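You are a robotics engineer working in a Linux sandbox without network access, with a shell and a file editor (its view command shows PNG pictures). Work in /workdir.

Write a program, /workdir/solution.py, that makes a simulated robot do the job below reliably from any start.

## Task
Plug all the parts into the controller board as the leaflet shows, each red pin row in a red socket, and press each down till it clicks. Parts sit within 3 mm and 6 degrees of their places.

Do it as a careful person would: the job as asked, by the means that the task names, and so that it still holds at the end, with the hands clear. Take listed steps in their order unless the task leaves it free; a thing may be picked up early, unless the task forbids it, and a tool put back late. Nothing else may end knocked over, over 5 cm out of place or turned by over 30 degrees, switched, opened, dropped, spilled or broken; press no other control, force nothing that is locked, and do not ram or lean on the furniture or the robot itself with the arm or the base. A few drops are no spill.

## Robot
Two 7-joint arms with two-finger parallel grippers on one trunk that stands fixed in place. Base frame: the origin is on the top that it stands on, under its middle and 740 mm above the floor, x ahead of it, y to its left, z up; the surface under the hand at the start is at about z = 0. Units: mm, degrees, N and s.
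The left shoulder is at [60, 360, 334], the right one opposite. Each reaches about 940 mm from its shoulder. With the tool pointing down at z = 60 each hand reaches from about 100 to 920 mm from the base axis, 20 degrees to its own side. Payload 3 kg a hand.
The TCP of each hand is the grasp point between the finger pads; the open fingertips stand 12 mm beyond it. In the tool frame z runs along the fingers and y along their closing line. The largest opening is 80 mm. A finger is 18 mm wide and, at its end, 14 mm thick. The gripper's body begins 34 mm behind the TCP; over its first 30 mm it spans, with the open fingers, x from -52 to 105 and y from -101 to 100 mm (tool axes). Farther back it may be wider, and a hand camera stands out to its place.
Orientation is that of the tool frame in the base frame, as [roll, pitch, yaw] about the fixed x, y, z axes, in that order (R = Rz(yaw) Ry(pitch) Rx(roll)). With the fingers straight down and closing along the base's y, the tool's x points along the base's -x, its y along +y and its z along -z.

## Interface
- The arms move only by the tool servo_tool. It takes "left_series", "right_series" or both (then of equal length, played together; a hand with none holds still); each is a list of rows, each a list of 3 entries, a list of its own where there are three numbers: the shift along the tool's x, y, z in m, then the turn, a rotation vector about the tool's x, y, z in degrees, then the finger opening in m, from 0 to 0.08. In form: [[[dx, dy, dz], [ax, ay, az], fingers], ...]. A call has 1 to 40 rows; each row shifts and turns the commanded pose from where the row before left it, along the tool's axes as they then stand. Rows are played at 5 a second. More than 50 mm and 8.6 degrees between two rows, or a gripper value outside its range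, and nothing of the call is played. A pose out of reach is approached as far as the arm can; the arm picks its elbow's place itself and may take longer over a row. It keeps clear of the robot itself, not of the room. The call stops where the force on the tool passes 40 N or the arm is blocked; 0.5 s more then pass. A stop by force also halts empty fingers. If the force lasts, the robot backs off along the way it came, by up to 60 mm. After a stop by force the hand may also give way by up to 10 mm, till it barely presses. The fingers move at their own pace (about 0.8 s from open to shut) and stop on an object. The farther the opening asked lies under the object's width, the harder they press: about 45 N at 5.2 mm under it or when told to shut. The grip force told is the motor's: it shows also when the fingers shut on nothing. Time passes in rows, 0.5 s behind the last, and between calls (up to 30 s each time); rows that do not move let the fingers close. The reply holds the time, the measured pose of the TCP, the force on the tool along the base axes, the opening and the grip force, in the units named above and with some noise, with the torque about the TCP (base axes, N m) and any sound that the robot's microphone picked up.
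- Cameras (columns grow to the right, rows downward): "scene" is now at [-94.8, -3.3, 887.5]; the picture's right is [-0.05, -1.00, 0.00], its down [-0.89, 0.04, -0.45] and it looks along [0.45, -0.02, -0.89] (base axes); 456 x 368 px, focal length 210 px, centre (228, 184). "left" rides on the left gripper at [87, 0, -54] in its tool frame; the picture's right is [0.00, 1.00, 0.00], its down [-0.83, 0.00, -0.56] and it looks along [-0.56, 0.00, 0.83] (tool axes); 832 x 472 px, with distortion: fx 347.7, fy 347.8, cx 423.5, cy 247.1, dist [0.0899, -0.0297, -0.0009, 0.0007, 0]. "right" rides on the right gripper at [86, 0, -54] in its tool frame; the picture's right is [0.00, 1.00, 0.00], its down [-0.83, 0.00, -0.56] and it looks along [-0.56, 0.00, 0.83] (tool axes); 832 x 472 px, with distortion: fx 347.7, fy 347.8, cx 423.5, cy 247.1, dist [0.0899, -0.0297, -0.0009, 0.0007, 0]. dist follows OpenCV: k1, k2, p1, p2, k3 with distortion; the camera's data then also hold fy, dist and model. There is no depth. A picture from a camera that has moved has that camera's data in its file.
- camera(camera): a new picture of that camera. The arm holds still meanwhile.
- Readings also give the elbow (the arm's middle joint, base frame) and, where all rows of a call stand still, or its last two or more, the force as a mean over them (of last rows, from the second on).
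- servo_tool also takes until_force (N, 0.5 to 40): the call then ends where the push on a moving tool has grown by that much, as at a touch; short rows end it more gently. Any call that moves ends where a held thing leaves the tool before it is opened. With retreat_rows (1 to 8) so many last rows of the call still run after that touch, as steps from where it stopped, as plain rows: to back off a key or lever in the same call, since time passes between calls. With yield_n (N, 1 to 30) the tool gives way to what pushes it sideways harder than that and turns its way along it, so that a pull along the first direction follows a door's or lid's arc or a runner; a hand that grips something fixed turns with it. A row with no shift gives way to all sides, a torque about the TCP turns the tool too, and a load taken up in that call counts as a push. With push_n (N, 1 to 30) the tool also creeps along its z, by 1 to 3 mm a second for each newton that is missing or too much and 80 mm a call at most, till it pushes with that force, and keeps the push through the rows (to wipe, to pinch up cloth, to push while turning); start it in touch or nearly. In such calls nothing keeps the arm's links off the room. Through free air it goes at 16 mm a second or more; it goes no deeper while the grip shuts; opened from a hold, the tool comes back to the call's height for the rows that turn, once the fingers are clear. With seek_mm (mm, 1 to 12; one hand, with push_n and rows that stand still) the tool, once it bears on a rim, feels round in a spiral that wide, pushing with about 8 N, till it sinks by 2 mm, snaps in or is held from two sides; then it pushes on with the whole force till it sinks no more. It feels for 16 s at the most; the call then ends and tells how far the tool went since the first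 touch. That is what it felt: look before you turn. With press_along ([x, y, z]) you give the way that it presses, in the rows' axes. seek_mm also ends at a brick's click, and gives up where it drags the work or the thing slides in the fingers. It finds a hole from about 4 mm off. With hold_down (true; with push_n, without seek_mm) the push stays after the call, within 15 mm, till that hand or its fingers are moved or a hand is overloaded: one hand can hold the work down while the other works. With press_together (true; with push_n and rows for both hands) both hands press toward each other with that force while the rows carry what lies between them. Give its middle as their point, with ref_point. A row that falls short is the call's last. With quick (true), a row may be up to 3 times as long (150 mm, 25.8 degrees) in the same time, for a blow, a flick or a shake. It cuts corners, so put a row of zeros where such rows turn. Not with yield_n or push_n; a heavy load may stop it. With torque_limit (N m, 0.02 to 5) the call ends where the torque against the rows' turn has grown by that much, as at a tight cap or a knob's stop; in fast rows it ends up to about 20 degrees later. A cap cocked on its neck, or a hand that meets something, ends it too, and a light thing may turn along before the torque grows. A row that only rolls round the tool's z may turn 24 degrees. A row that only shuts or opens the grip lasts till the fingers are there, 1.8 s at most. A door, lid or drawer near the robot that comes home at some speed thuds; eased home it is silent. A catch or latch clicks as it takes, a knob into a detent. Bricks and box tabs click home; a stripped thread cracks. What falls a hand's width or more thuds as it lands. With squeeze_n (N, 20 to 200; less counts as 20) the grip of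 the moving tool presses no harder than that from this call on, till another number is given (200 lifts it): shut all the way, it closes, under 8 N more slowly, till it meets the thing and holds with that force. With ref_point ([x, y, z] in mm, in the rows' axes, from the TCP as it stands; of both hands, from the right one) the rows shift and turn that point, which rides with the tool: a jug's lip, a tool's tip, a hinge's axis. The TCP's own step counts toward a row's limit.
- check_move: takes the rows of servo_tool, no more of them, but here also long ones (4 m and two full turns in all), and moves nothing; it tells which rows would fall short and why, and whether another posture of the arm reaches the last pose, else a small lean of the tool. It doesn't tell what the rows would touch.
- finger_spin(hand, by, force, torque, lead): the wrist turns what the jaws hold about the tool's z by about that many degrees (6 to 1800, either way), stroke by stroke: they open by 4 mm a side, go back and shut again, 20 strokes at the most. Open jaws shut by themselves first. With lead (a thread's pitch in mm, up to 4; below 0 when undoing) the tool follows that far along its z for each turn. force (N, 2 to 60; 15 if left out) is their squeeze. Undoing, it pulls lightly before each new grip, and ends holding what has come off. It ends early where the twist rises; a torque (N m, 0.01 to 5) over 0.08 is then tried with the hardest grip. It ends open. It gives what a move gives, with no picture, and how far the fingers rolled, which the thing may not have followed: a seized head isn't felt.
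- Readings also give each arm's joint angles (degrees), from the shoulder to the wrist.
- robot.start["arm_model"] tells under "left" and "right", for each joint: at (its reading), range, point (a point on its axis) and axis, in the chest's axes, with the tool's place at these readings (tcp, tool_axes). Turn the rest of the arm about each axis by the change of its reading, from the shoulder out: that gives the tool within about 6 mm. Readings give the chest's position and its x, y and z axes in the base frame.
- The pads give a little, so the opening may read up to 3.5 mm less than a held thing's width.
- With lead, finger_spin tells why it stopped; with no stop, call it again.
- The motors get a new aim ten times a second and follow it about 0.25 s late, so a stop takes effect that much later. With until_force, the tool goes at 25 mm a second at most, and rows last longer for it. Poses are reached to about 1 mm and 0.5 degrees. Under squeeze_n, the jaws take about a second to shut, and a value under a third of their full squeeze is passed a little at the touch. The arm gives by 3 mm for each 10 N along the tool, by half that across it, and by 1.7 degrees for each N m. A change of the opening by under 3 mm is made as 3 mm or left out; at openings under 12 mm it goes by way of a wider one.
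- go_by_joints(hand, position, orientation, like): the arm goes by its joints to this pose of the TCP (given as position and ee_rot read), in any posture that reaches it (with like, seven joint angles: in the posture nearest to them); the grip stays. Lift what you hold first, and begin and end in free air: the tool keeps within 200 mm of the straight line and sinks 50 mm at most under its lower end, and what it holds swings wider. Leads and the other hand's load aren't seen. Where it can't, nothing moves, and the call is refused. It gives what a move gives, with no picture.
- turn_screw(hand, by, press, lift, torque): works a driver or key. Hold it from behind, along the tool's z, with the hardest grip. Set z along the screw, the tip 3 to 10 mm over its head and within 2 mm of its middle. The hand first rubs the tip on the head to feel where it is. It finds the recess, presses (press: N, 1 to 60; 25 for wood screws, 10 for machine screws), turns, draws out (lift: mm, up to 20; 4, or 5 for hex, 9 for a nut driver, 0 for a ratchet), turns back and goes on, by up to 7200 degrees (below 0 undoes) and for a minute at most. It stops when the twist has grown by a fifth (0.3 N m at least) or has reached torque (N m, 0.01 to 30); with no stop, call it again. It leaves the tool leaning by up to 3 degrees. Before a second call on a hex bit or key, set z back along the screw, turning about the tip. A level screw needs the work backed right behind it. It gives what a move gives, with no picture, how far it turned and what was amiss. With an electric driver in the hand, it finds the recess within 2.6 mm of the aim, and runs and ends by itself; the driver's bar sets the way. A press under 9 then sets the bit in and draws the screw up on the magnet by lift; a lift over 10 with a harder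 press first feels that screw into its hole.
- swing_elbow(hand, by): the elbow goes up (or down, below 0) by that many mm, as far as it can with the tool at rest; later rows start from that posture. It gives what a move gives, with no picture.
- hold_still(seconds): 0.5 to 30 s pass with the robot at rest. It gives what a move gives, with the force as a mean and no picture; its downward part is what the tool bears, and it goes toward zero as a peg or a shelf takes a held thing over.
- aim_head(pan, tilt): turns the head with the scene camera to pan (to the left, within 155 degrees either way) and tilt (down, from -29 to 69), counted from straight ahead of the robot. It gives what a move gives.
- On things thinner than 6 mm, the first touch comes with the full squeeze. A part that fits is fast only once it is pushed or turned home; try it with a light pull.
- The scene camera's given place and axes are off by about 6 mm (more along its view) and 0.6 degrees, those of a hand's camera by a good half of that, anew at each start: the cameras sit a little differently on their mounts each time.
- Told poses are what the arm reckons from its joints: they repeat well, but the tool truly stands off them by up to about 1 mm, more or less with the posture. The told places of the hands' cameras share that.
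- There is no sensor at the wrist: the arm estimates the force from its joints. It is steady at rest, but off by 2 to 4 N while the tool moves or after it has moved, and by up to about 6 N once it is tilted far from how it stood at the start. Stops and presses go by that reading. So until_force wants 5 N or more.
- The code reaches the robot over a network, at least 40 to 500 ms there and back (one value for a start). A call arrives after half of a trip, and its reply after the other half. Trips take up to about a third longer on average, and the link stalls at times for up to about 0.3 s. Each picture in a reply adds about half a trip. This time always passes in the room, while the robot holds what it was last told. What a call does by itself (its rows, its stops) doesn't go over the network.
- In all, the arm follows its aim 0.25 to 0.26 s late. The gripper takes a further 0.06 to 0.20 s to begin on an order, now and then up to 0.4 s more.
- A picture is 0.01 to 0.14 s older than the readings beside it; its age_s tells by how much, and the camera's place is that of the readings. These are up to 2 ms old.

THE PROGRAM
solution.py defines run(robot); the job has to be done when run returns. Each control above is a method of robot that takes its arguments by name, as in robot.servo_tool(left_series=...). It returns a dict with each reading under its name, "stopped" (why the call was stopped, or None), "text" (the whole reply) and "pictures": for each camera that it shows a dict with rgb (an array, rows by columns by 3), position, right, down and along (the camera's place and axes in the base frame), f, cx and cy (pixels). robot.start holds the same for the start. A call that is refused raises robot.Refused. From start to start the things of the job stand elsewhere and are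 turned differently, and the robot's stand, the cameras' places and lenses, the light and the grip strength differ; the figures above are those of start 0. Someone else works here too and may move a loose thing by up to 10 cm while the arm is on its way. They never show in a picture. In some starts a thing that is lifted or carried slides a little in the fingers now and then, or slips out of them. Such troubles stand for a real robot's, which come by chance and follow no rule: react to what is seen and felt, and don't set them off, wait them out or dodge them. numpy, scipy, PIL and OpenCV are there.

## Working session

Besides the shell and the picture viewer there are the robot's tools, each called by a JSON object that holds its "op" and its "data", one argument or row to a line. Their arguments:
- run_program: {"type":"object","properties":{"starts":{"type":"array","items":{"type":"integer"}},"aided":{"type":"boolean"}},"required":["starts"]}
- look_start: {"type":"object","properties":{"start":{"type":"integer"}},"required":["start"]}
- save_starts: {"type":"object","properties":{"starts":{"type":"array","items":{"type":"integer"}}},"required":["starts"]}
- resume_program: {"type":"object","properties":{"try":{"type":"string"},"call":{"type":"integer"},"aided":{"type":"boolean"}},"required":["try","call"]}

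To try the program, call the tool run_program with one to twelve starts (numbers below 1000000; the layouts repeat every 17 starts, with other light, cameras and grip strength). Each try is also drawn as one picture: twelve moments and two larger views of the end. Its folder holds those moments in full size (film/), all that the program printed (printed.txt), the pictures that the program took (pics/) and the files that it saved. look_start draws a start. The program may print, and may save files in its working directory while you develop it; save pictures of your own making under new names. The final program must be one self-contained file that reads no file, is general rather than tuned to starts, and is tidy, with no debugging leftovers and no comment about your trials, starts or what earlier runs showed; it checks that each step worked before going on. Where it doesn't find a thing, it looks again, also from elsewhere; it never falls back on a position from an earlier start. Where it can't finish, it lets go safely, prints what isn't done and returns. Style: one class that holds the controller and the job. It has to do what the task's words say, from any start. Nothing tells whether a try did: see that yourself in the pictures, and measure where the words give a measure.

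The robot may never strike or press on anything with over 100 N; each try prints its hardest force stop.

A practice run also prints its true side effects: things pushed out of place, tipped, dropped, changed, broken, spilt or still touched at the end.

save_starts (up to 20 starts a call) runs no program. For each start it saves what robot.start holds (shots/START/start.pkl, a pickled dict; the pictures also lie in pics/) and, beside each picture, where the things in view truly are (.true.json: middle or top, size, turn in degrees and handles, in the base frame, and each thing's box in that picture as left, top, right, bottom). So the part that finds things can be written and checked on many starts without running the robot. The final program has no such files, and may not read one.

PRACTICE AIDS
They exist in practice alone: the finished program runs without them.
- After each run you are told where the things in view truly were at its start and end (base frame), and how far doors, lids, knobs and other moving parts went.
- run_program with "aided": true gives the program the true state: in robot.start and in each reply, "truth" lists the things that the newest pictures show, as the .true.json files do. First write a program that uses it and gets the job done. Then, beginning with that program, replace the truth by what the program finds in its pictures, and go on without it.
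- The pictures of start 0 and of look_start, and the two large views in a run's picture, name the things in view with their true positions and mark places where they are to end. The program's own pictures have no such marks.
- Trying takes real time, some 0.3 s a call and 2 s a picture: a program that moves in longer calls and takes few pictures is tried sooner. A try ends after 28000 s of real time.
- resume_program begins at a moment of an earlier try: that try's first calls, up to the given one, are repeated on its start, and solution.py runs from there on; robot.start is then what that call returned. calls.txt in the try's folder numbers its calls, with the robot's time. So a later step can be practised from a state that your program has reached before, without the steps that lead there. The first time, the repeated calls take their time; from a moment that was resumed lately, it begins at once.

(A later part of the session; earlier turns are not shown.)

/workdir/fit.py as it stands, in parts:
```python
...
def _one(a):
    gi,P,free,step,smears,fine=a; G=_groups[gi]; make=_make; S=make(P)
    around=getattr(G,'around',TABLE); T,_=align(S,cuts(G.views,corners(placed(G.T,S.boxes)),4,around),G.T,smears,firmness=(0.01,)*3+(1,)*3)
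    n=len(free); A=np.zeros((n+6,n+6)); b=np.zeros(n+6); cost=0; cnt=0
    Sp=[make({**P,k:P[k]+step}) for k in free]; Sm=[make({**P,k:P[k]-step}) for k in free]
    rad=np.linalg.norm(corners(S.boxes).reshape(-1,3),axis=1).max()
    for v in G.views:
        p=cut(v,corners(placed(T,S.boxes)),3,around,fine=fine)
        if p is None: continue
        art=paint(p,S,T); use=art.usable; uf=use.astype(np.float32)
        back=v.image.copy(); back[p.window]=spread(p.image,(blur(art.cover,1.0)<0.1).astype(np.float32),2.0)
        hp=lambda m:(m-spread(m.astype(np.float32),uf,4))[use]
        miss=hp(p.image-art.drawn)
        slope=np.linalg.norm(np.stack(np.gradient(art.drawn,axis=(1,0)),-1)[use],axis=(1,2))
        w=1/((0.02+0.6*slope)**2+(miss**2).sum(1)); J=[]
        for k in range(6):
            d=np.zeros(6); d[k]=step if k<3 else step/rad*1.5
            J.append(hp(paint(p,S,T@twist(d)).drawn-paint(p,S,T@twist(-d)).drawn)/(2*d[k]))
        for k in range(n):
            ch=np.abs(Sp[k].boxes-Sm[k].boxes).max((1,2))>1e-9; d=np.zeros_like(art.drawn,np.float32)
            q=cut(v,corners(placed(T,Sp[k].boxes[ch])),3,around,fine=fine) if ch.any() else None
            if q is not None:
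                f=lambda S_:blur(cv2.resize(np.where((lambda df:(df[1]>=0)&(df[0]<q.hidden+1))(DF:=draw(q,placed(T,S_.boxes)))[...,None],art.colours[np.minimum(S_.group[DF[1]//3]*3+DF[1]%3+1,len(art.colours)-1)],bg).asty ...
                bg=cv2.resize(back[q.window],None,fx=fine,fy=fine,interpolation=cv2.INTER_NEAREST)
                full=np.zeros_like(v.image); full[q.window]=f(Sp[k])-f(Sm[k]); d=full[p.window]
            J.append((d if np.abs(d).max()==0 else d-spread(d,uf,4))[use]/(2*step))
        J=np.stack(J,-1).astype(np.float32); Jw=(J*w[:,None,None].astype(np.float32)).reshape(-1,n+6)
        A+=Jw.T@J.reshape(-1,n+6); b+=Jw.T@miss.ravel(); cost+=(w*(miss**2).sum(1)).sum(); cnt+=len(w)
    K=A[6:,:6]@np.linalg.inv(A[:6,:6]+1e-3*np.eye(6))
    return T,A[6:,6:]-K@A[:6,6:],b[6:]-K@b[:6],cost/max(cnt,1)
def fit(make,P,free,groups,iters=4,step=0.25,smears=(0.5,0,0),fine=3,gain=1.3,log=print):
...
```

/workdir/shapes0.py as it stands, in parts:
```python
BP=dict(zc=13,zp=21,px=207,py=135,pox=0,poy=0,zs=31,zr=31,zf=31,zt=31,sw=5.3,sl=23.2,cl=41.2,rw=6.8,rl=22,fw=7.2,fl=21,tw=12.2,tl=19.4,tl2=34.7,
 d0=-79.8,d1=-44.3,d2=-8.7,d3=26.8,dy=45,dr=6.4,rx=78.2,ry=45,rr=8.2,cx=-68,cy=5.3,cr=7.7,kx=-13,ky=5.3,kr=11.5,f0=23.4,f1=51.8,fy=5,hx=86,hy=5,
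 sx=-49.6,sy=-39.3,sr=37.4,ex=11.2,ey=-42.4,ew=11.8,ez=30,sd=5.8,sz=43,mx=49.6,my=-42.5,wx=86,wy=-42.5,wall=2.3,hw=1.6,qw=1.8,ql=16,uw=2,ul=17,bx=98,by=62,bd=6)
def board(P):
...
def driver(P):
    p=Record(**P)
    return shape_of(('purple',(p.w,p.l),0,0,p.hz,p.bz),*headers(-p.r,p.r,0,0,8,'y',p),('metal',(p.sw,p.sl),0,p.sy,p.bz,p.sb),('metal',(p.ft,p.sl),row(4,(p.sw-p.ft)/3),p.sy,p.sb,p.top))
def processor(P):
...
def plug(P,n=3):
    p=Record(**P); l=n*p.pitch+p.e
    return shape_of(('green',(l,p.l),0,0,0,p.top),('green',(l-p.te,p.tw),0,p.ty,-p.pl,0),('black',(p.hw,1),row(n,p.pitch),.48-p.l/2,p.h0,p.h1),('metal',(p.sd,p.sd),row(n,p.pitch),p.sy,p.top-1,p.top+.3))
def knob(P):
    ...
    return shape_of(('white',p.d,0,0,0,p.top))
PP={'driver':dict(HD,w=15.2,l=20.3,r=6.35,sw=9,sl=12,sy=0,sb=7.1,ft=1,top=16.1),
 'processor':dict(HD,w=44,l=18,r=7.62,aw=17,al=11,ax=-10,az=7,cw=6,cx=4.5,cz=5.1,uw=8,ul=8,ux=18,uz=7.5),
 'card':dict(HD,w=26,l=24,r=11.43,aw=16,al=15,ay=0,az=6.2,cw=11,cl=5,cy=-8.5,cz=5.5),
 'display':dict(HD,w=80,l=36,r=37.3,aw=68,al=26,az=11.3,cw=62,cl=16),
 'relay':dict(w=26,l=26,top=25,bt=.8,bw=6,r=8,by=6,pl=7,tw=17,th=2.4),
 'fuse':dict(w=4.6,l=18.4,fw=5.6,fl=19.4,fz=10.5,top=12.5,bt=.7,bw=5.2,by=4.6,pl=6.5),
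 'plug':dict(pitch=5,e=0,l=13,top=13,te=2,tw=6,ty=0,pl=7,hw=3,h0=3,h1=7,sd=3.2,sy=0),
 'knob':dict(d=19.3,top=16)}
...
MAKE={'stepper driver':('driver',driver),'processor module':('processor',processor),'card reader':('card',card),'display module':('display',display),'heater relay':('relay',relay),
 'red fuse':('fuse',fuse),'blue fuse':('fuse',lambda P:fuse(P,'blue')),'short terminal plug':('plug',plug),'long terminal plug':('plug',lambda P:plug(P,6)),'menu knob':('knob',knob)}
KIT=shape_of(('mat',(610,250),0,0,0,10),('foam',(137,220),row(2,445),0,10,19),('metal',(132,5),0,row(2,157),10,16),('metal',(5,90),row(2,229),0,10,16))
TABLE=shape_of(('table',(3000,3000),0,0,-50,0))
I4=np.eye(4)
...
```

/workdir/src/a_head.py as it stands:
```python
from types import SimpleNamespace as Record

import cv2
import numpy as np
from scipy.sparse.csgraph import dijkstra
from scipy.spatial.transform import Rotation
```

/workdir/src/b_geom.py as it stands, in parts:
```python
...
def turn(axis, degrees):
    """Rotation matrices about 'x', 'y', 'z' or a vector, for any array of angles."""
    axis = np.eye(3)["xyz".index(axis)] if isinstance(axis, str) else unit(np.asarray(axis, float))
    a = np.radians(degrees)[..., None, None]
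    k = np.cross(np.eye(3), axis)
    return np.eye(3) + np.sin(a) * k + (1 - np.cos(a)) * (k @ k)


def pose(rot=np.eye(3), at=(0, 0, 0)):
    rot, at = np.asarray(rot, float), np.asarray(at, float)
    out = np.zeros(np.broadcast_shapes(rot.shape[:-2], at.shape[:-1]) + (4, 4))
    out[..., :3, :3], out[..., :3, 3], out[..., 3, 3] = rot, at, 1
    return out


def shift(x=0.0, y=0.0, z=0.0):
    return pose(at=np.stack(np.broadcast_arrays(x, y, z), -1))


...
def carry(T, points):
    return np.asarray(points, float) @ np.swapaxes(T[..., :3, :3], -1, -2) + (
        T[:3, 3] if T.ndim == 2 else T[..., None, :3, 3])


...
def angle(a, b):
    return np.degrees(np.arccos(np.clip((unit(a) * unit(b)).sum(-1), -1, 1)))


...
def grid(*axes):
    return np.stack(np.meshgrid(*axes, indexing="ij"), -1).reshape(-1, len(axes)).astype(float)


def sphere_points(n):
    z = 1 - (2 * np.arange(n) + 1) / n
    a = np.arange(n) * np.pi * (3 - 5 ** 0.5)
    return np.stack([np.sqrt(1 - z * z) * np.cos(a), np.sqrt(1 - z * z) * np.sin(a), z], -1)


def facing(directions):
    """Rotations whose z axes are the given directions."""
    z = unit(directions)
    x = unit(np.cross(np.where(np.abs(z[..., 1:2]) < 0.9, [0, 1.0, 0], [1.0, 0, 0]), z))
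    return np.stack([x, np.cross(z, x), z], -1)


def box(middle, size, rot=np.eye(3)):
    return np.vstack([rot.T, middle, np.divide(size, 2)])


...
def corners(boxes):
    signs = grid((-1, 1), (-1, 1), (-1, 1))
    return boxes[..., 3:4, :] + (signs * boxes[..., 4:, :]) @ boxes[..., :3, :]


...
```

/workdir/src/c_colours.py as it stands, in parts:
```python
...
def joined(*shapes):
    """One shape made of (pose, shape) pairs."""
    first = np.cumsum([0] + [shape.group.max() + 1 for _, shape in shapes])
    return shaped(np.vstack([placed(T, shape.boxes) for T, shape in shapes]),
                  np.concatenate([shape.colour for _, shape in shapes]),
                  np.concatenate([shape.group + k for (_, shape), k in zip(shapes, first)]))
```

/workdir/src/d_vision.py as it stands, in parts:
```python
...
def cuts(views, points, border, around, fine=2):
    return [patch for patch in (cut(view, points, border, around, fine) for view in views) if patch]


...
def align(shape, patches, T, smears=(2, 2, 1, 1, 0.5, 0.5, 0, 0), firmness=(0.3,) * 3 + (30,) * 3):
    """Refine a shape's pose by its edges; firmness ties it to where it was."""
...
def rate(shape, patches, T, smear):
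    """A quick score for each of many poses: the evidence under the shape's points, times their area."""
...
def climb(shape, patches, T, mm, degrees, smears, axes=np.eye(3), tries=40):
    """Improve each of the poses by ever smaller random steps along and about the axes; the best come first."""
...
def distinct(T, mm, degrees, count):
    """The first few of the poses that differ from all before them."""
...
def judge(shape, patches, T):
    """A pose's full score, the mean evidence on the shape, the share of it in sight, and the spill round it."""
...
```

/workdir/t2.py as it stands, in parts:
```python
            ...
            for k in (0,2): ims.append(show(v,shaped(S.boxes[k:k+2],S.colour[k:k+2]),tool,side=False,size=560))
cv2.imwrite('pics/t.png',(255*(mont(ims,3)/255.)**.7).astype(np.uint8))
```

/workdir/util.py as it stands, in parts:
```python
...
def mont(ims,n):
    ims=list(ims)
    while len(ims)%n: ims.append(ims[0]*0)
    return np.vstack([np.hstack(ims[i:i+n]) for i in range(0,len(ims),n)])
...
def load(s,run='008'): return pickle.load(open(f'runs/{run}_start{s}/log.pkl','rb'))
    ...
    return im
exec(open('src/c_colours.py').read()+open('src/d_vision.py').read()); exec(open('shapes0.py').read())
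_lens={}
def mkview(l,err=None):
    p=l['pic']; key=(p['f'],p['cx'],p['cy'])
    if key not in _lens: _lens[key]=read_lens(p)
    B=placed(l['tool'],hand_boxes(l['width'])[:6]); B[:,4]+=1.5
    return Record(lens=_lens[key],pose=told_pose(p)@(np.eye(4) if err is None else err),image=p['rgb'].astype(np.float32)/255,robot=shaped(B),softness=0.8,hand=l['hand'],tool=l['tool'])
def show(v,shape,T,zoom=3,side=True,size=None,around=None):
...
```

```bash
cd /workdir && export OMP_NUM_THREADS=1 OPENBLAS_NUM_THREADS=1
cat >> src/d_vision.py <<'E'


TURNS = (facing(sphere_points(90))[:, None] @ turn("z", np.arange(0, 360, 20))).reshape(-1, 3, 3)
HALF_TURNS = pose(np.array([np.eye(3), turn("z", 180), turn("x", 180), turn("y", 180)]))


def about(shape, T, moves):
    """The poses T with the shape moved about its own middle."""
    return (T[..., None, :, :] @ shift(*shape.middle) @ moves @ shift(*-shape.middle)).reshape(-1, 4, 4)


def search(shape, patches, middles, keep=3):
    """The likeliest poses, however turned, of a shape whose middle lies near one of the given points."""
    size = shape.size.max()
    T = (pose(TURNS, np.asarray(middles)[:, None]) @ shift(*-shape.middle)).reshape(-1, 4, 4)
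    T = distinct(T[np.argsort(-rate(shape, patches, T, 1.5))[:1500]], 6, 28, 24)
    T = climb(shape, patches, T, 2 + size / 20, 12, (1.5, 1.5, 0.7))
    T = about(shape, distinct(T, 4, 20, 4), HALF_TURNS)
    T = climb(shape, patches, T, 1.5, 7, (0.7, 0.7, 0.3, 0.3))
    found = [judge(shape, patches, align(shape, patches, start, (1, 0.5, 0.5, 0, 0))[0])
             for start in distinct(T, 3, 15, keep)]
    return sorted(found, key=lambda one: -one.score)
E
cat >> util.py <<'E'
CAL=pickle.load(open('cal.pkl','rb'))
def world(s,D): return joined((I4,TABLE),(D['mat'],KIT),(CAL[s]['B'],board(BP)))
def part_groups(s):
    D=load(s); W=world(s,D); G={}; truth=D['log'][-1]['truth']
    for l in D['log']:
        if l['kind']=='part': G.setdefault(tuple(l['target']),Record(s=s,name=l['name'],views=[],around=W,centre=np.array(l['target']),truth=[t for t in l['truth'] if t['centre']==l['target']][0])).views.append(mkview(l,CAL[s][l['hand']]))
    return list(G.values())
def shape_for(name): k,f=MAKE[name]; return f(PP[k])
E
cat > t3.py <<'E'
from fit import *
cv2.setNumThreads(1)
def one(s):
    out=[]
    for i,g in enumerate(part_groups(s)):
        S=shape_for(g.name); t=time.time(); c=g.centre+np.random.default_rng(i).normal(0,1.5,3)
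        p=cuts(g.views,corners(box(c,[np.linalg.norm(S.size)]*3)[None]*[[1],[1],[1],[1],[.8]]),3,g.around)
        F=search(S,p,[c]); T=F[0].pose
        yaw=np.degrees(np.arctan2(T[1,0],T[0,0]))
        out.append((s,i,g.name,T,f"{s} {i} {g.name[:9]} n{len(p)} d{np.round(carry(T,S.middle)-g.centre,1)} tilt {angle(T[:3,2],np.array([0,0,1.])):.0f}/{g.truth['tilt']} yaw {yaw:.0f}/{g.truth['yaw']:.0f} sc {[round(f.score) for f in F]} m{F[0].mean:.1f} sp{F[0].spill:.2f} {time.time()-t:.1f}s",
          np.hstack([show(v,S,T,side=False,size=150,around=g.around) for v in (g.views*2)[:2]])))
    return out
with mp.Pool(2) as pool: R=sum(pool.map(one,(0,1,4,8,9,12,13,14),1),[])
R.sort(key=lambda r:r[2]); open('t3.log','w').write('\n'.join(r[4] for r in R))
for r in R: cv2.putText(r[5],f'{r[0]}.{r[1]}',(2,12),0,.45,(0,255,255))
cv2.imwrite('pics/t.png',mont([r[5] for r in R],6)); pickle.dump([r[:4] for r in R],open('t3.pkl','wb'))
E
time python3 t3.py; cat t3.log
```

```text
multiprocessing.pool.RemoteTraceback: 
"""
Traceback (most recent call last):
  File "/workdir/t3.py", line 5, in one
    for i,g in enumerate(part_groups(s)):
                         ~~~~~~~~~~~^^^
  File "/workdir/util.py", line 56, in part_groups
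    if l['kind']=='part': G.setdefault(tuple(l['target']),Record(s=s,name=l['name'],views=[],around=W,centre=np.array(l['target']),truth=[t for t in l['truth'] if t['centre']==l['target']][0])).views.append(mkview(l,CAL[s][l['hand']]))
                                                                                                                                         ~~~~~~~~~~~~~~~~~~~~~~~~~~~~~~~~~~~~~~~~~~~~~~~~~~~^^^
IndexError: list index out of range
"""

The above exception was the direct cause of the following exception:

Traceback (most recent call last):
  File "/workdir/t3.py", line 13, in <module>
    with mp.Pool(2) as pool: R=sum(pool.map(one,(0,1,4,8,9,12,13,14),1),[])
                                   ~~~~~~~~^^^^^^^^^^^^^^^^^^^^^^^^^^^^
IndexError: list index out of range

real	0m22.768s
user	0m41.787s
sys	0m0.610s
cat: t3.log: No such file or directory
```

View /workdir/pics/t.png

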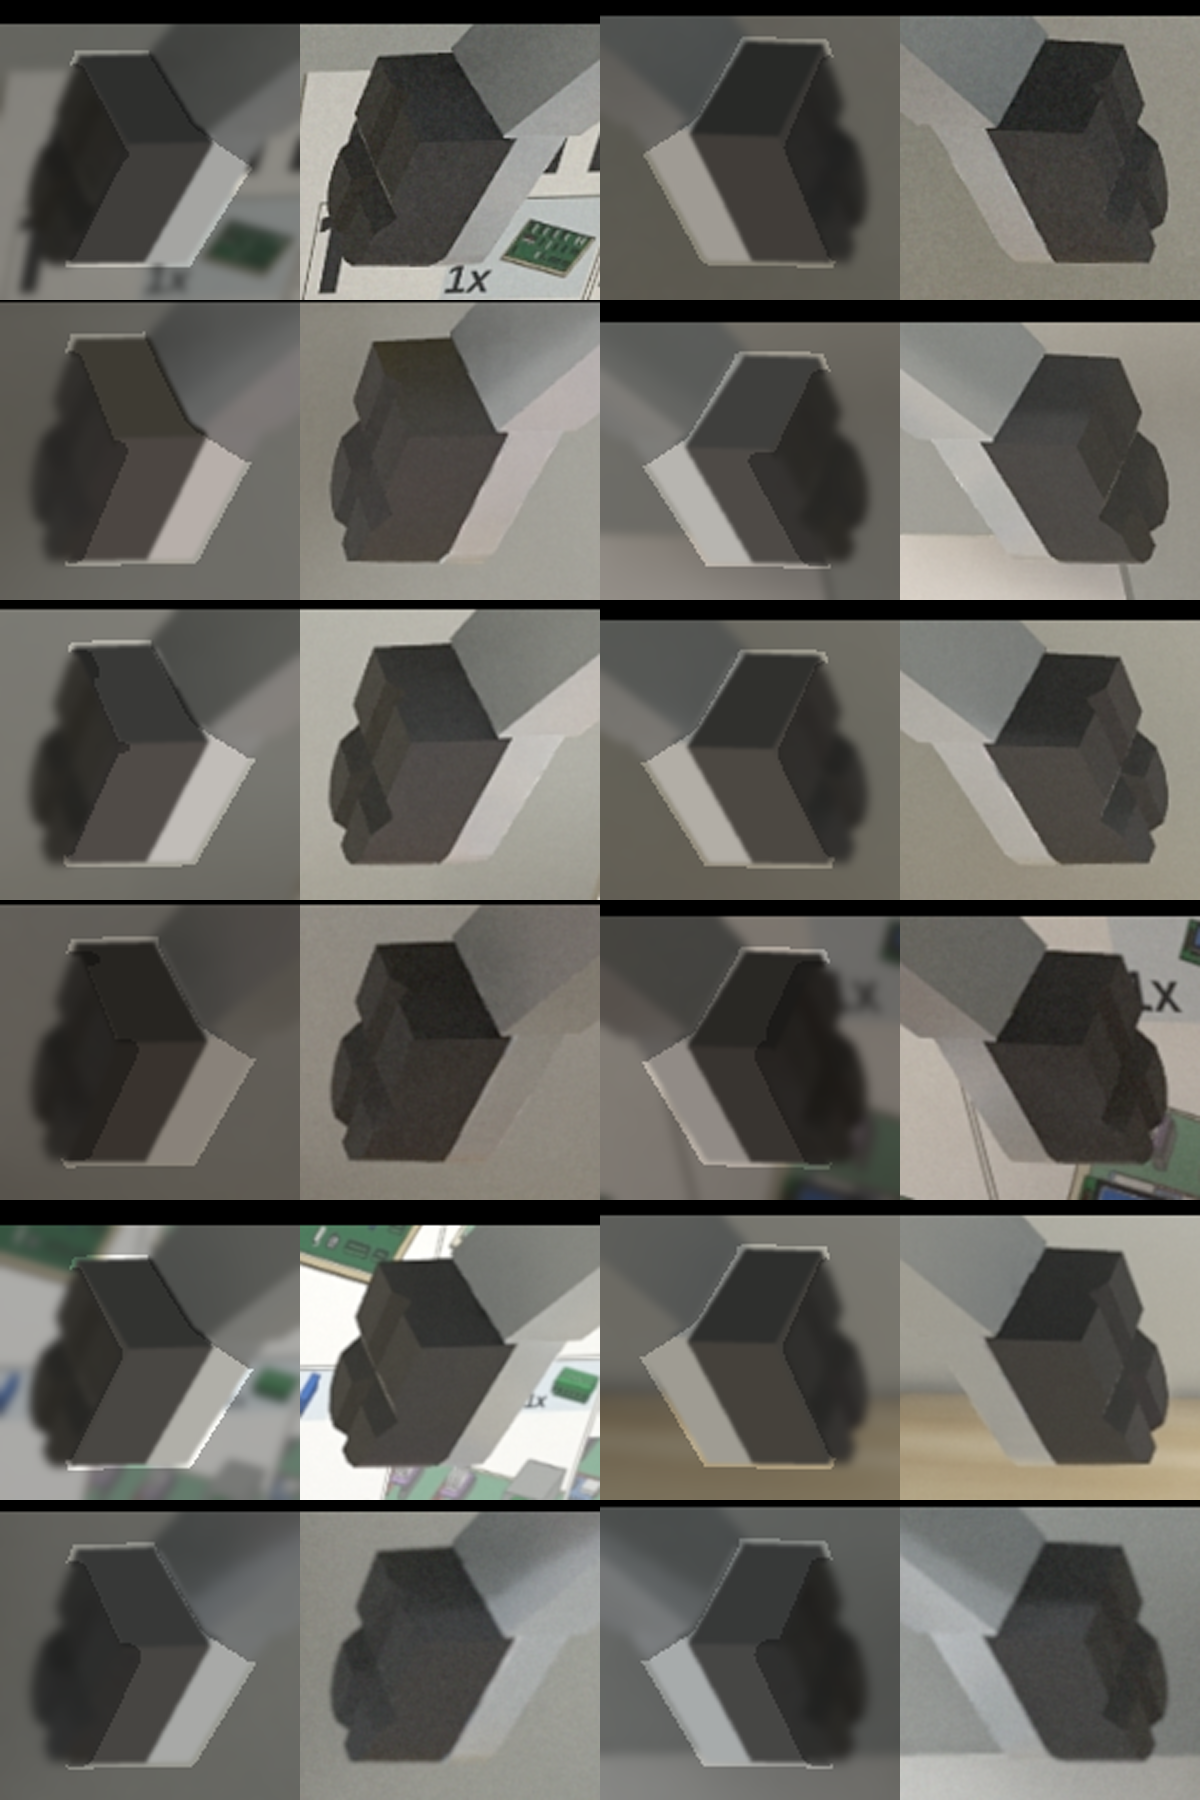

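```bash
cd /workdir && export OMP_NUM_THREADS=1 OPENBLAS_NUM_THREADS=1; python3 - <<'E'
s=open('util.py').read()
a=s.index("        if l['kind']=='part': G.setdefault"); b=s.index("    return list(G.values())")
s=s[:a]+'''        if l['kind']!='part': continue
        t=min([t for t in l['truth'] if t['name']==l['name']],key=lambda t:np.linalg.norm(np.subtract(t['centre'],l['target'])))
        if np.linalg.norm(np.subtract(t['centre'],l['target']))>2: print('moved',s,l['name'],l['target'],t['centre']); continue
        G.setdefault(tuple(l['target']),Record(s=s,name=l['name'],views=[],around=W,centre=np.array(t['centre']),truth=t)).views.append(mkview(l,CAL[s][l['hand']]))
'''+s[b:]
open('util.py','w').write(s)
E
time python3 t3.py && cat t3.log
```

```text
moved 9 stepper driver [191.0, 461.0, 9.0] [151.0, 508.0, 9.0]
1 4 blue fuse n2 d[ 1.  -0.2  0.4] tilt 87/87 yaw 51/78 sc [1411, 1405, 1371] m2.4 sp0.04 0.3s
9 2 blue fuse n2 d[2.  2.2 0.2] tilt 121/87 yaw -152/29 sc [1147, 1134, 1125] m1.9 sp0.02 0.4s
12 2 blue fuse n2 d[ 5.5  2.  -3.4] tilt 20/0 yaw 93/-90 sc [282, 275, 224] m1.0 sp0.07 0.3s
4 5 card read n2 d[ 0.4 -0.5 -0.2] tilt 22/26 yaw -127/-127 sc [2585, 2331, 2249] m2.0 sp0.38 1.1s
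8 4 card read n2 d[ 1.4  0.4 -0.8] tilt 6/0 yaw 0/0 sc [2381, 1404, 1369] m2.0 sp0.00 1.1s
0 1 display m n2 d[-0.4 -2.5 -0.4] tilt 6/0 yaw 89/-90 sc [8407, 8029, 7765] m1.6 sp0.08 2.5s
4 2 display m n1 d[-0.5 -0.8 -5. ] tilt 8/0 yaw -89/-90 sc [5153, 5023, 4865] m2.2 sp0.06 1.7s
8 1 display m n2 d[ 1.4 -2.4  0.1] tilt 21/20 yaw 123/123 sc [10185, 9638, 9233] m2.1 sp0.17 2.4s
13 1 display m n2 d[1.  0.5 0.5] tilt 17/17 yaw -56/-56 sc [8379, 7931, 5619] m1.7 sp0.18 2.7s
14 1 display m n2 d[-0.1 -1.7 -0.5] tilt 2/0 yaw -90/-90 sc [9537, 9179, 6366] m1.8 sp0.01 2.5s
0 4 heater re n2 d[ 1.5  0.2 -2.5] tilt 87/90 yaw 45/-171 sc [3661, 3602, 3279] m2.0 sp0.00 0.5s
4 4 heater re n2 d[ 4.8 -0.4 -0.7] tilt 13/0 yaw 91/-90 sc [3521, 3301, 3268] m2.0 sp0.20 0.6s
9 3 heater re n2 d[ 6.   2.1 -2. ] tilt 17/0 yaw -88/-90 sc [3634, 3558, 3476] m2.1 sp0.13 0.6s
14 3 heater re n2 d[ 1.8  1.4 -5.2] tilt 39/90 yaw 27/13 sc [3568, 3561, 3272] m1.9 sp0.25 0.6s
0 6 long term n2 d[-0.   0.3 -4.4] tilt 132/90 yaw 176/-6 sc [2420, 2347, 2255] m2.4 sp0.47 0.6s
1 5 long term n2 d[0.9 0.2 0.5] tilt 4/0 yaw 89/-90 sc [2040, 1917, 1336] m2.0 sp0.00 0.6s
8 5 long term n2 d[ 0.6  0.5 -0. ] tilt 2/0 yaw 90/-90 sc [1778, 1667, 1054] m1.8 sp0.00 0.7s
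9 5 long term n2 d[2.  0.5 0.4] tilt 176/180 yaw -109/-109 sc [1869, 1846, 1673] m1.8 sp0.00 0.7s
1 6 menu knob n2 d[ 0.3  2.5 -2.7] tilt 161/0 yaw -97/-90 sc [1133, 1106, 1056] m1.6 sp0.00 0.5s
4 6 menu knob n2 d[ 0.2  2.8 -2.9] tilt 163/0 yaw -100/-90 sc [1063, 1035, 1021] m1.5 sp0.00 0.5s
4 1 processor n2 d[ 0.2 -0.6 -1.4] tilt 0/0 yaw -90/-90 sc [2815, 2715, 2337] m1.8 sp0.00 1.8s
9 1 processor n2 d[ 0.7 -0.5 -0.6] tilt 4/0 yaw -91/-90 sc [2316, 2196, 0] m1.5 sp0.00 1.8s
1 8 red fuse n1 d[-3.8 -3.  -3.7] tilt 74/87 yaw -126/44 sc [602, 576, 512] m2.6 sp0.22 0.2s
8 3 red fuse n2 d[ 1.6  0.5 -1. ] tilt 88/87 yaw -55/-88 sc [1551, 1524, 1520] m2.6 sp0.07 0.3s
9 0 red fuse n2 d[ 1.6 -0.9 -0.8] tilt 90/87 yaw -57/35 sc [1427, 1423, 1408] m2.4 sp0.00 0.3s
12 1 red fuse n2 d[0.9 0.9 0.3] tilt 89/87 yaw -43/-105 sc [1508, 1489, 1483] m2.5 sp0.04 0.4s
13 2 red fuse n2 d[0.2 1.5 0.5] tilt 93/90 yaw 6/-1 sc [1626, 1616, 1611] m2.7 sp0.09 0.4s
14 2 red fuse n2 d[-0.1  0.3 -0.4] tilt 85/87 yaw 78/67 sc [1501, 1486, 1454] m2.5 sp0.05 0.3s
0 5 short ter n2 d[-0.3 -0.6 -1. ] tilt 92/90 yaw -62/118 sc [1624, 1552, 1300] m2.4 sp0.00 0.4s
1 7 short ter n1 d[ 1.2 -0.2  3.5] tilt 150/90 yaw -52/-50 sc [712, 680, 665] m2.3 sp0.00 0.3s
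4 7 short ter n2 d[ 0.8 -0.2 -0.6] tilt 94/90 yaw 82/-97 sc [1407, 1370, 1307] m2.1 sp0.00 0.5s
8 6 short ter n1 d[-0.1  3.4 -5.8] tilt 95/90 yaw 92/-86 sc [757, 752, 747] m2.2 sp0.00 0.3s
9 4 short ter n2 d[ 1.8  3.4 -0.9] tilt 144/90 yaw 46/-135 sc [1277, 1261, 1231] m2.3 sp0.39 0.4s
12 3 short ter n2 d[ 0.4  1.2 -0.1] tilt 4/0 yaw 91/-90 sc [944, 917, 906] m1.8 sp0.00 0.5s
12 4 short ter n1 d[ 1.   0.8 -0.3] tilt 147/90 yaw 126/-154 sc [665, 620, 616] m2.3 sp0.04 0.3s
13 3 short ter n2 d[0.8 0.3 5. ] tilt 149/90 yaw 130/39 sc [1227, 1212, 1211] m2.3 sp0.04 0.5s
14 4 short ter n2 d[ 0.3 -0.1 -1.2] tilt 90/90 yaw -179/-179 sc [1216, 1120, 997] m1.8 sp0.00 0.4s
0 0 stepper d n2 d[-0.7 -1.3  0.8] tilt 2/0 yaw -91/-90 sc [713, 457, 97] m1.1 sp0.00 1.1s
0 2 stepper d n1 d[ 0.5 -2.5  4.6] tilt 124/105 yaw 79/68 sc [620, 554, 504] m1.7 sp0.52 1.0s
0 3 stepper d n1 d[-0.3 -3.6 -3.7] tilt 106/105 yaw 72/45 sc [344, 228, 225] m1.0 sp0.01 0.9s
1 0 stepper d n2 d[-0.9 -1.6 -0.7] tilt 101/105 yaw 159/-151 sc [1083, 857, 781] m1.6 sp0.10 1.1s
1 1 stepper d n2 d[-0.2 -0.2  1.2] tilt 104/105 yaw -22/-20 sc [1293, 1047, 595] m1.7 sp0.09 1.1s
1 2 stepper d n2 d[-0.3 -0.2  0.6] tilt 0/0 yaw -90/-90 sc [781, 225, 189] m1.2 sp0.00 1.1s
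1 3 stepper d n2 d[-0.1 -0.7  0.5] tilt 59/58 yaw 99/96 sc [1643, 1093, 997] m2.2 sp0.28 1.1s
4 0 stepper d n2 d[ 0.3 -0.5 -0.5] tilt 104/105 yaw 90/89 sc [1432, 1118, 1032] m2.1 sp0.07 1.1s
4 3 stepper d n1 d[-0.4 -1.2 -0.7] tilt 105/105 yaw -15/13 sc [568, 489, 425] m1.5 sp0.57 0.9s
8 0 stepper d n2 d[-0.1 -0.8  1. ] tilt 1/0 yaw -92/-90 sc [642, 102, -20] m1.0 sp0.00 1.1s
8 2 stepper d n1 d[ 0.3 -2.1 -2.4] tilt 106/105 yaw 41/44 sc [690, 612, 464] m2.1 sp0.02 0.9s
12 0 stepper d n2 d[ 0.2 -0.1 -0.4] tilt 115/113 yaw -177/-173 sc [771, 558, 206] m1.1 sp0.07 1.1s
13 0 stepper d n2 d[ 1.7  0.2 -1.4] tilt 173/180 yaw 177/179 sc [1104, 985, 963] m1.7 sp0.00 1.1s
14 0 stepper d n2 d[-0.1 -0.5  0.7] tilt 100/100 yaw 84/83 sc [1599, 1388, 1223] m2.2 sp0.09 1.1s
real	0m24.276s
user	0m46.142s
sys	0m0.440s
```

View /workdir/pics/t.png

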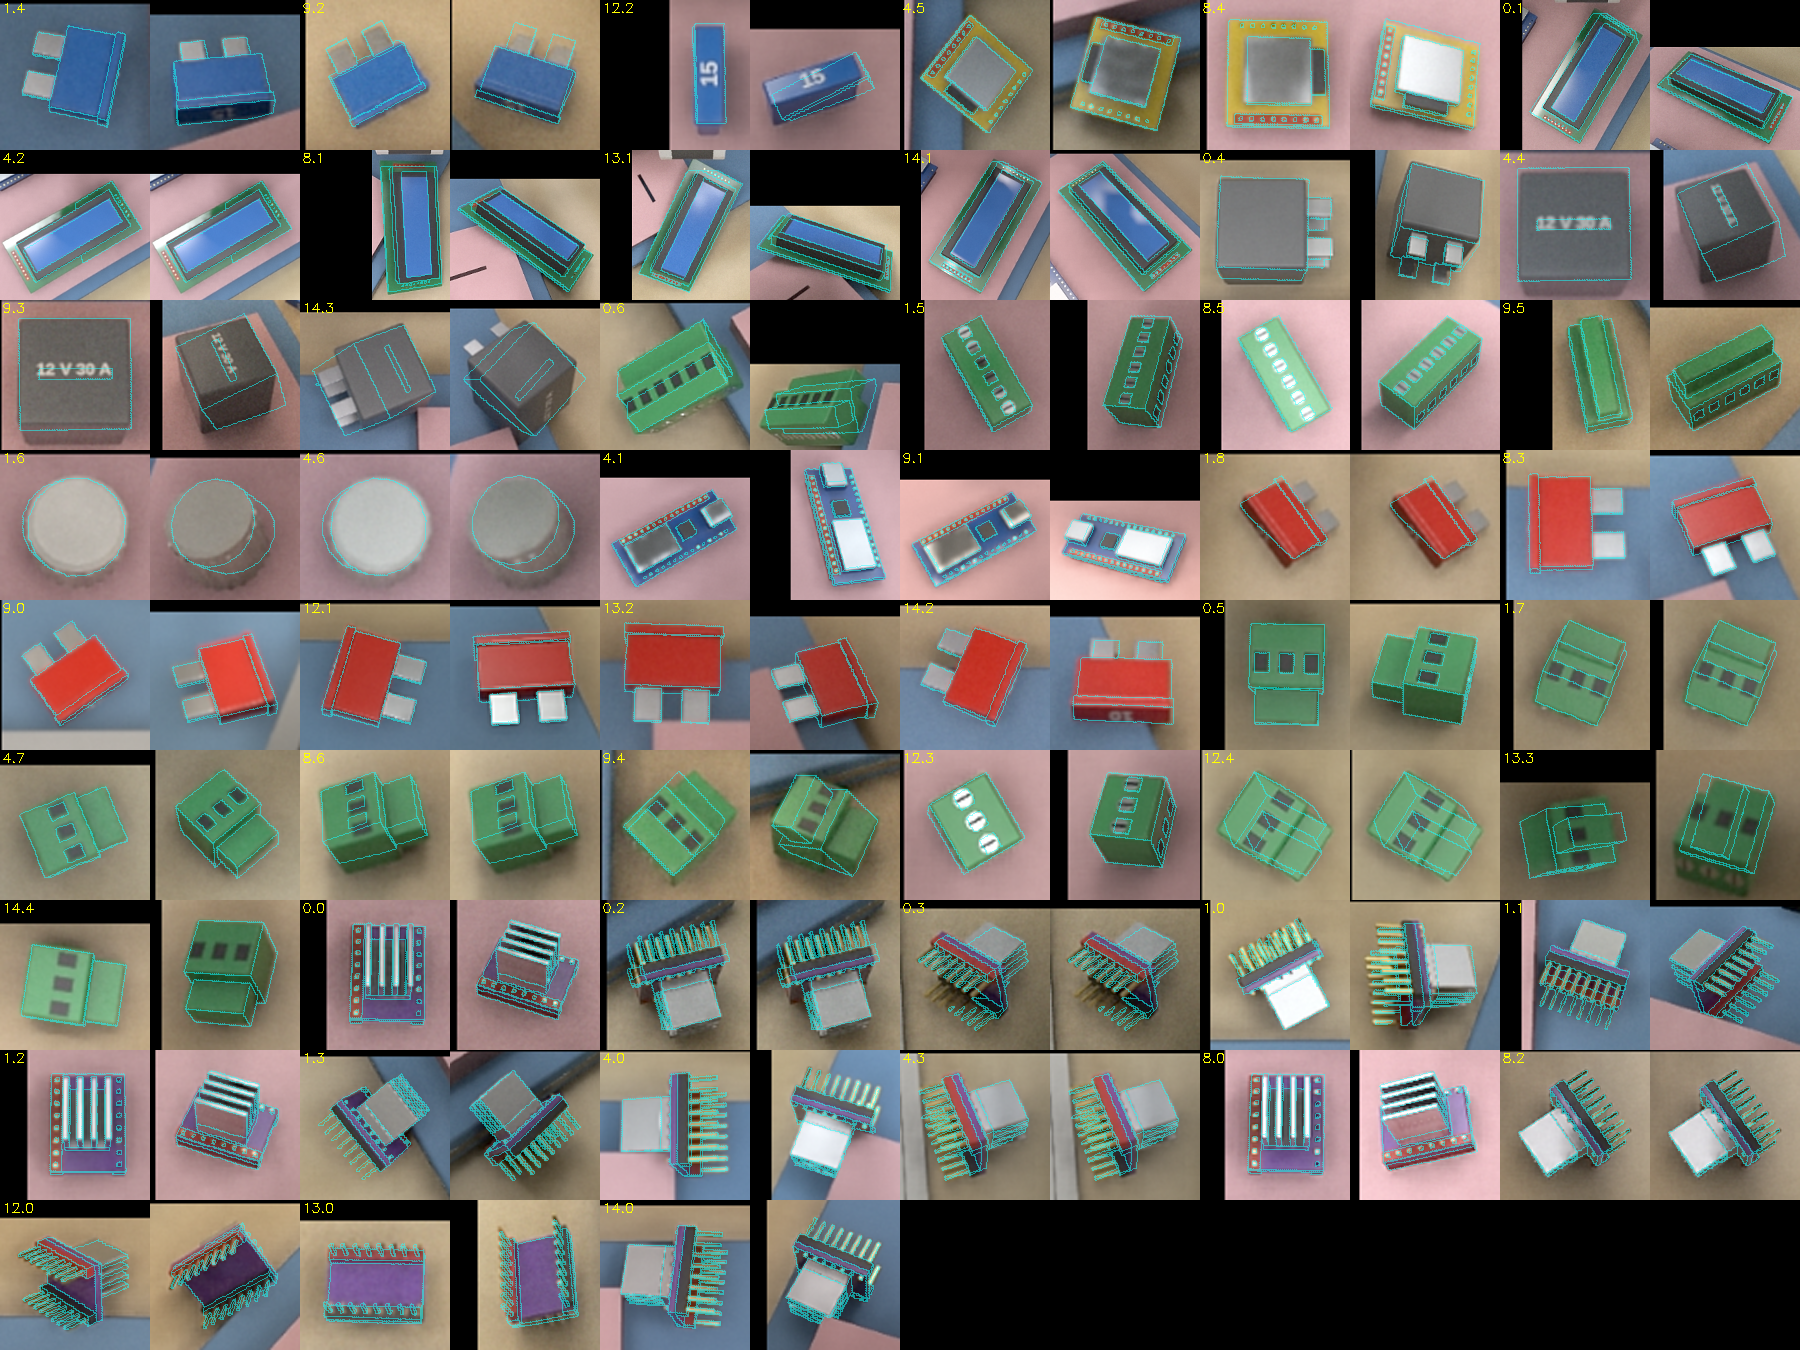

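```bash
cd /workdir && export OMP_NUM_THREADS=1 OPENBLAS_NUM_THREADS=1; python3 - <<'E'
s=open('shapes0.py').read()
s=s.replace("('metal',(p.sw,p.sl),0,p.sy,p.bz,p.sb),","('black',(p.cw,p.cl),0,p.sy,p.bz,p.cz),('metal',(p.sw,p.sl),0,p.sy,p.cz,p.sb),")
s=s.replace("sw=9,sl=12,sy=0,sb=7.1,ft=1,top=16.1","sw=9,sl=12,sy=1,sb=7.1,ft=1,top=16.1,cw=6,cl=6,cz=5.1")
s=s.replace("('metal',(p.sd,p.sd),row(n,p.pitch),p.sy,p.top-1,p.top+.3))","('metal',p.sd,row(n,p.pitch),p.sy,p.top-1,p.top+p.sh))")
s=s.replace("h0=3,h1=7,sd=3.2,sy=0","h0=3,h1=7,sd=3.8,sy=0,sh=.3")
open('shapes0.py','w').write(s)
E
cat > seed.py <<'E'
from fit import *
cv2.setNumThreads(1)
def one(s):
    out=[]
    for i,g in enumerate(part_groups(s)):
        S=shape_for(g.name); c=g.centre; tr=g.truth
        p=cuts(g.views,corners(box(c,[np.linalg.norm(S.size)*.8]*3)[None]),3,g.around)
        A=grid(np.arange(0,360,5),np.arange(0,360,5)); R=turn('z',A[:,0])@turn('x',tr['tilt'])@turn('z',A[:,1])
        yaw=np.degrees(np.arctan2(R[:,1,0],R[:,0,0])); ok=(np.abs((yaw-tr['yaw']+180)%360-180)<4)|(np.abs(R[:,2,0])>.9)
        T=pose(R[ok],c)@shift(*-S.middle); T=T[[np.argmax(rate(S,p,T,.7))]]
        T=climb(S,p,T,.4,1.5,(.7,.3,.3))[0] if tr['tilt'] else pose(turn('z',tr['yaw']),c)@shift(*-S.middle)
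        g.T=align(S,p,T,(1,.5,.5,0,0),firmness=(3,)*3+(3e3,)*3)[0]; g.i=i; out.append(g)
    return out
with mp.Pool(2) as pool: G=sum(pool.map(one,(0,1,4,8,9,12,13,14),1),[])
pickle.dump({(g.s,g.i):g.T for g in G},open('seed.pkl','wb'))
E
cat > fp.py <<'E'
from fit import *
import sys
cv2.setNumThreads(1)
SEED=pickle.load(open('seed.pkl','rb')); G=[]
for s in (0,1,4,8,9,12,13,14):
    for i,g in enumerate(part_groups(s)): g.T=SEED[s,i]; g.i=i; G.append(g)
FREE=dict(driver='w l hz bz pl sw sl sy top cz sb ft rw rh pw',processor='w l aw al ax az cw cx cz uw ul ux uz rw',card='w l aw al ay az cw cl cy cz rw',display='w l aw al az cw cl rw',
 relay='w l top bw r by pl tw th',fuse='w l fw fl fz top bw by pl',plug='e l top te tw ty pl hw h0 h1 sd sy sh',knob='d top')
if __name__=='__main__':
  ims=[]
  for k in sys.argv[1:]:
    gs=[g for g in G if MAKE[g.name][0]==k and (len(g.views)>1 or k=='display')]
    for g in gs: g.make=MAKE[g.name][1]
    PP[k]=fit(None,PP[k],FREE[k].split(),gs,iters=6,log=lambda *a:print(k,*a) if isinstance(a[0],str) or a[0] in (0,5) else 0)
    for g in gs:
        SEED[g.s,g.i]=g.T; S=shape_for(g.name)
    print('  off',[np.round(carry(g.T,shape_for(g.name).middle)-g.centre,1).tolist() for g in gs][:5],'size',np.round(S.size,1))
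    ims+=[show(v,shape_for(g.name),g.T,size=225,around=g.around) for g in (gs*2)[:4] for v in g.views[-1:]]
  cv2.imwrite('pics/t.png',mont(ims,4)); pickle.dump(PP,open('pp.pkl','wb')); pickle.dump(SEED,open('seed.pkl','wb'))
E
sed -i 's/G=_groups\[gi\]; make=_make;/G=_groups[gi]; make=_make or G.make;/; s/firmness=(0.01,)\*3+(1,)\*3)/firmness=(0.3,)*3+(300,)*3)/' fit.py
python3 seed.py; time python3 fp.py driver processor card display relay fuse plug knob
```

```text
moved 9 stepper driver [191.0, 461.0, 9.0] [151.0, 508.0, 9.0]
moved 9 stepper driver [191.0, 461.0, 9.0] [151.0, 508.0, 9.0]
driver 0 0.4842 max step 0.35
driver 5 0.4477 max step 0.07
driver w=15.19(0.03) l=20.45(0.02) hz=2.69(0.01) bz=4.33(0.01) pl=5.73(0.02) sw=9.36(0.02) sl=12.06(0.01) sy=0.15(0.01) top=16.23(0.01) cz=4.87(0.02) sb=7.42(0.03) ft=1.35(0.01) rw=3.13(0.03) rh=0.0(0.01) pw=0.85(0.01)
  off [[-0.8, -1.0, 0.7], [0.0, -1.1, -2.9], [-0.2, -0.2, 0.8], [-0.7, -0.1, 0.7], [-0.1, -0.8, 0.3]] size [15.5 20.4 22. ]
processor 0 0.5123 max step 0.54
processor 5 0.4624 max step 0.27
processor w=44.2(0.03) l=17.9(0.03) aw=18.06(0.02) al=11.1(0.02) ax=-9.97(0.01) az=7.33(0.02) cw=6.39(0.04) cx=4.85(0.04) cz=5.0(0.08) uw=9.13(0.05) ul=7.83(0.03) ux=17.27(0.03) uz=7.46(0.03) rw=2.69(0.02)
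  off [[0.2, -0.4, -1.4], [0.9, -0.6, -1.3]] size [44.2 17.9 13.5]
card 0 0.4691 max step 0.49
card 5 0.4229 max step 0.15
card w=26.04(0.02) l=23.85(0.02) aw=15.83(0.02) al=16.02(0.02) ay=-0.07(0.02) az=6.77(0.01) cw=11.03(0.06) cl=6.98(0.23) cy=-7.97(0.12) cz=6.53(0.01) rw=2.36(0.03)
  off [[0.6, -0.3, -0.2], [1.6, 0.2, -1.2]] size [26.  23.8 12.8]
display 0 0.501 max step 0.65
display 5 0.4767 max step 0.37
display w=79.82(0.02) l=36.08(0.01) aw=66.34(0.02) al=25.83(0.01) az=11.54(0.01) cw=58.79(0.02) cl=16.21(0.01) rw=2.84(0.02)
  off [[-0.7, -0.9, 0.2], [0.4, -1.4, 2.7], [0.5, -0.8, 0.5], [0.8, 0.7, 0.2], [-0.2, -1.0, -0.1]] size [79.8 36.1 17.6]
relay 0 0.4135 max step 0.31
relay 5 0.3511 max step 0.1
relay w=25.61(0.02) l=25.48(0.01) top=25.12(0.02) bw=5.24(0.03) r=8.01(0.03) by=5.89(0.01) pl=7.28(0.03) tw=17.21(0.07) th=2.65(0.02)
  off [[0.4, -0.7, -0.6], [0.6, -0.3, -0.3], [1.5, 1.5, 0.1], [-0.2, -0.2, -0.5]] size [25.6 25.5 32.4]
fuse 0 0.3833 max step 0.61
fuse 5 0.346 max step 0.05
fuse w=3.45(0.03) l=18.16(0.02) fw=5.02(0.03) fl=18.78(0.03) fz=10.2(0.02) top=12.37(0.01) bw=5.03(0.01) by=4.6(0.01) pl=6.49(0.02)
  off [[0.9, -0.2, 0.7], [1.3, 0.4, -0.3], [1.4, -0.9, 0.1], [1.4, 1.5, 1.0], [0.9, 1.0, 0.4]] size [ 5.  18.8 18.9]
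plug 0 0.505 max step 0.32
plug 5 0.4782 max step 0.06
plug e=-0.18(0.02) l=12.6(0.01) top=12.89(0.02) te=1.9(0.04) tw=5.64(0.03) ty=0.21(0.02) pl=6.75(0.02) hw=3.02(0.13) h0=3.16(0.13) h1=7.23(0.13) sd=3.65(0.01) sy=-0.19(0.01) sh=0.61(0.03)
  off [[-0.0, -0.6, -0.6], [0.0, -1.2, -0.3], [0.1, -0.0, 0.8], [1.6, -0.1, 1.6], [0.7, 0.5, 0.2]] size [14.8 12.6 20.2]
knob 0 0.3059 max step 0.09
knob 5 0.3061 max step 0.01
knob d=19.36(0.02) top=16.13(0.12)
  off [[-0.1, -0.2, -1.0], [-0.2, 0.0, -0.8]] size [19.  19.  16.1]
real	1m9.361s
user	2m4.626s
sys	0m5.200s
```

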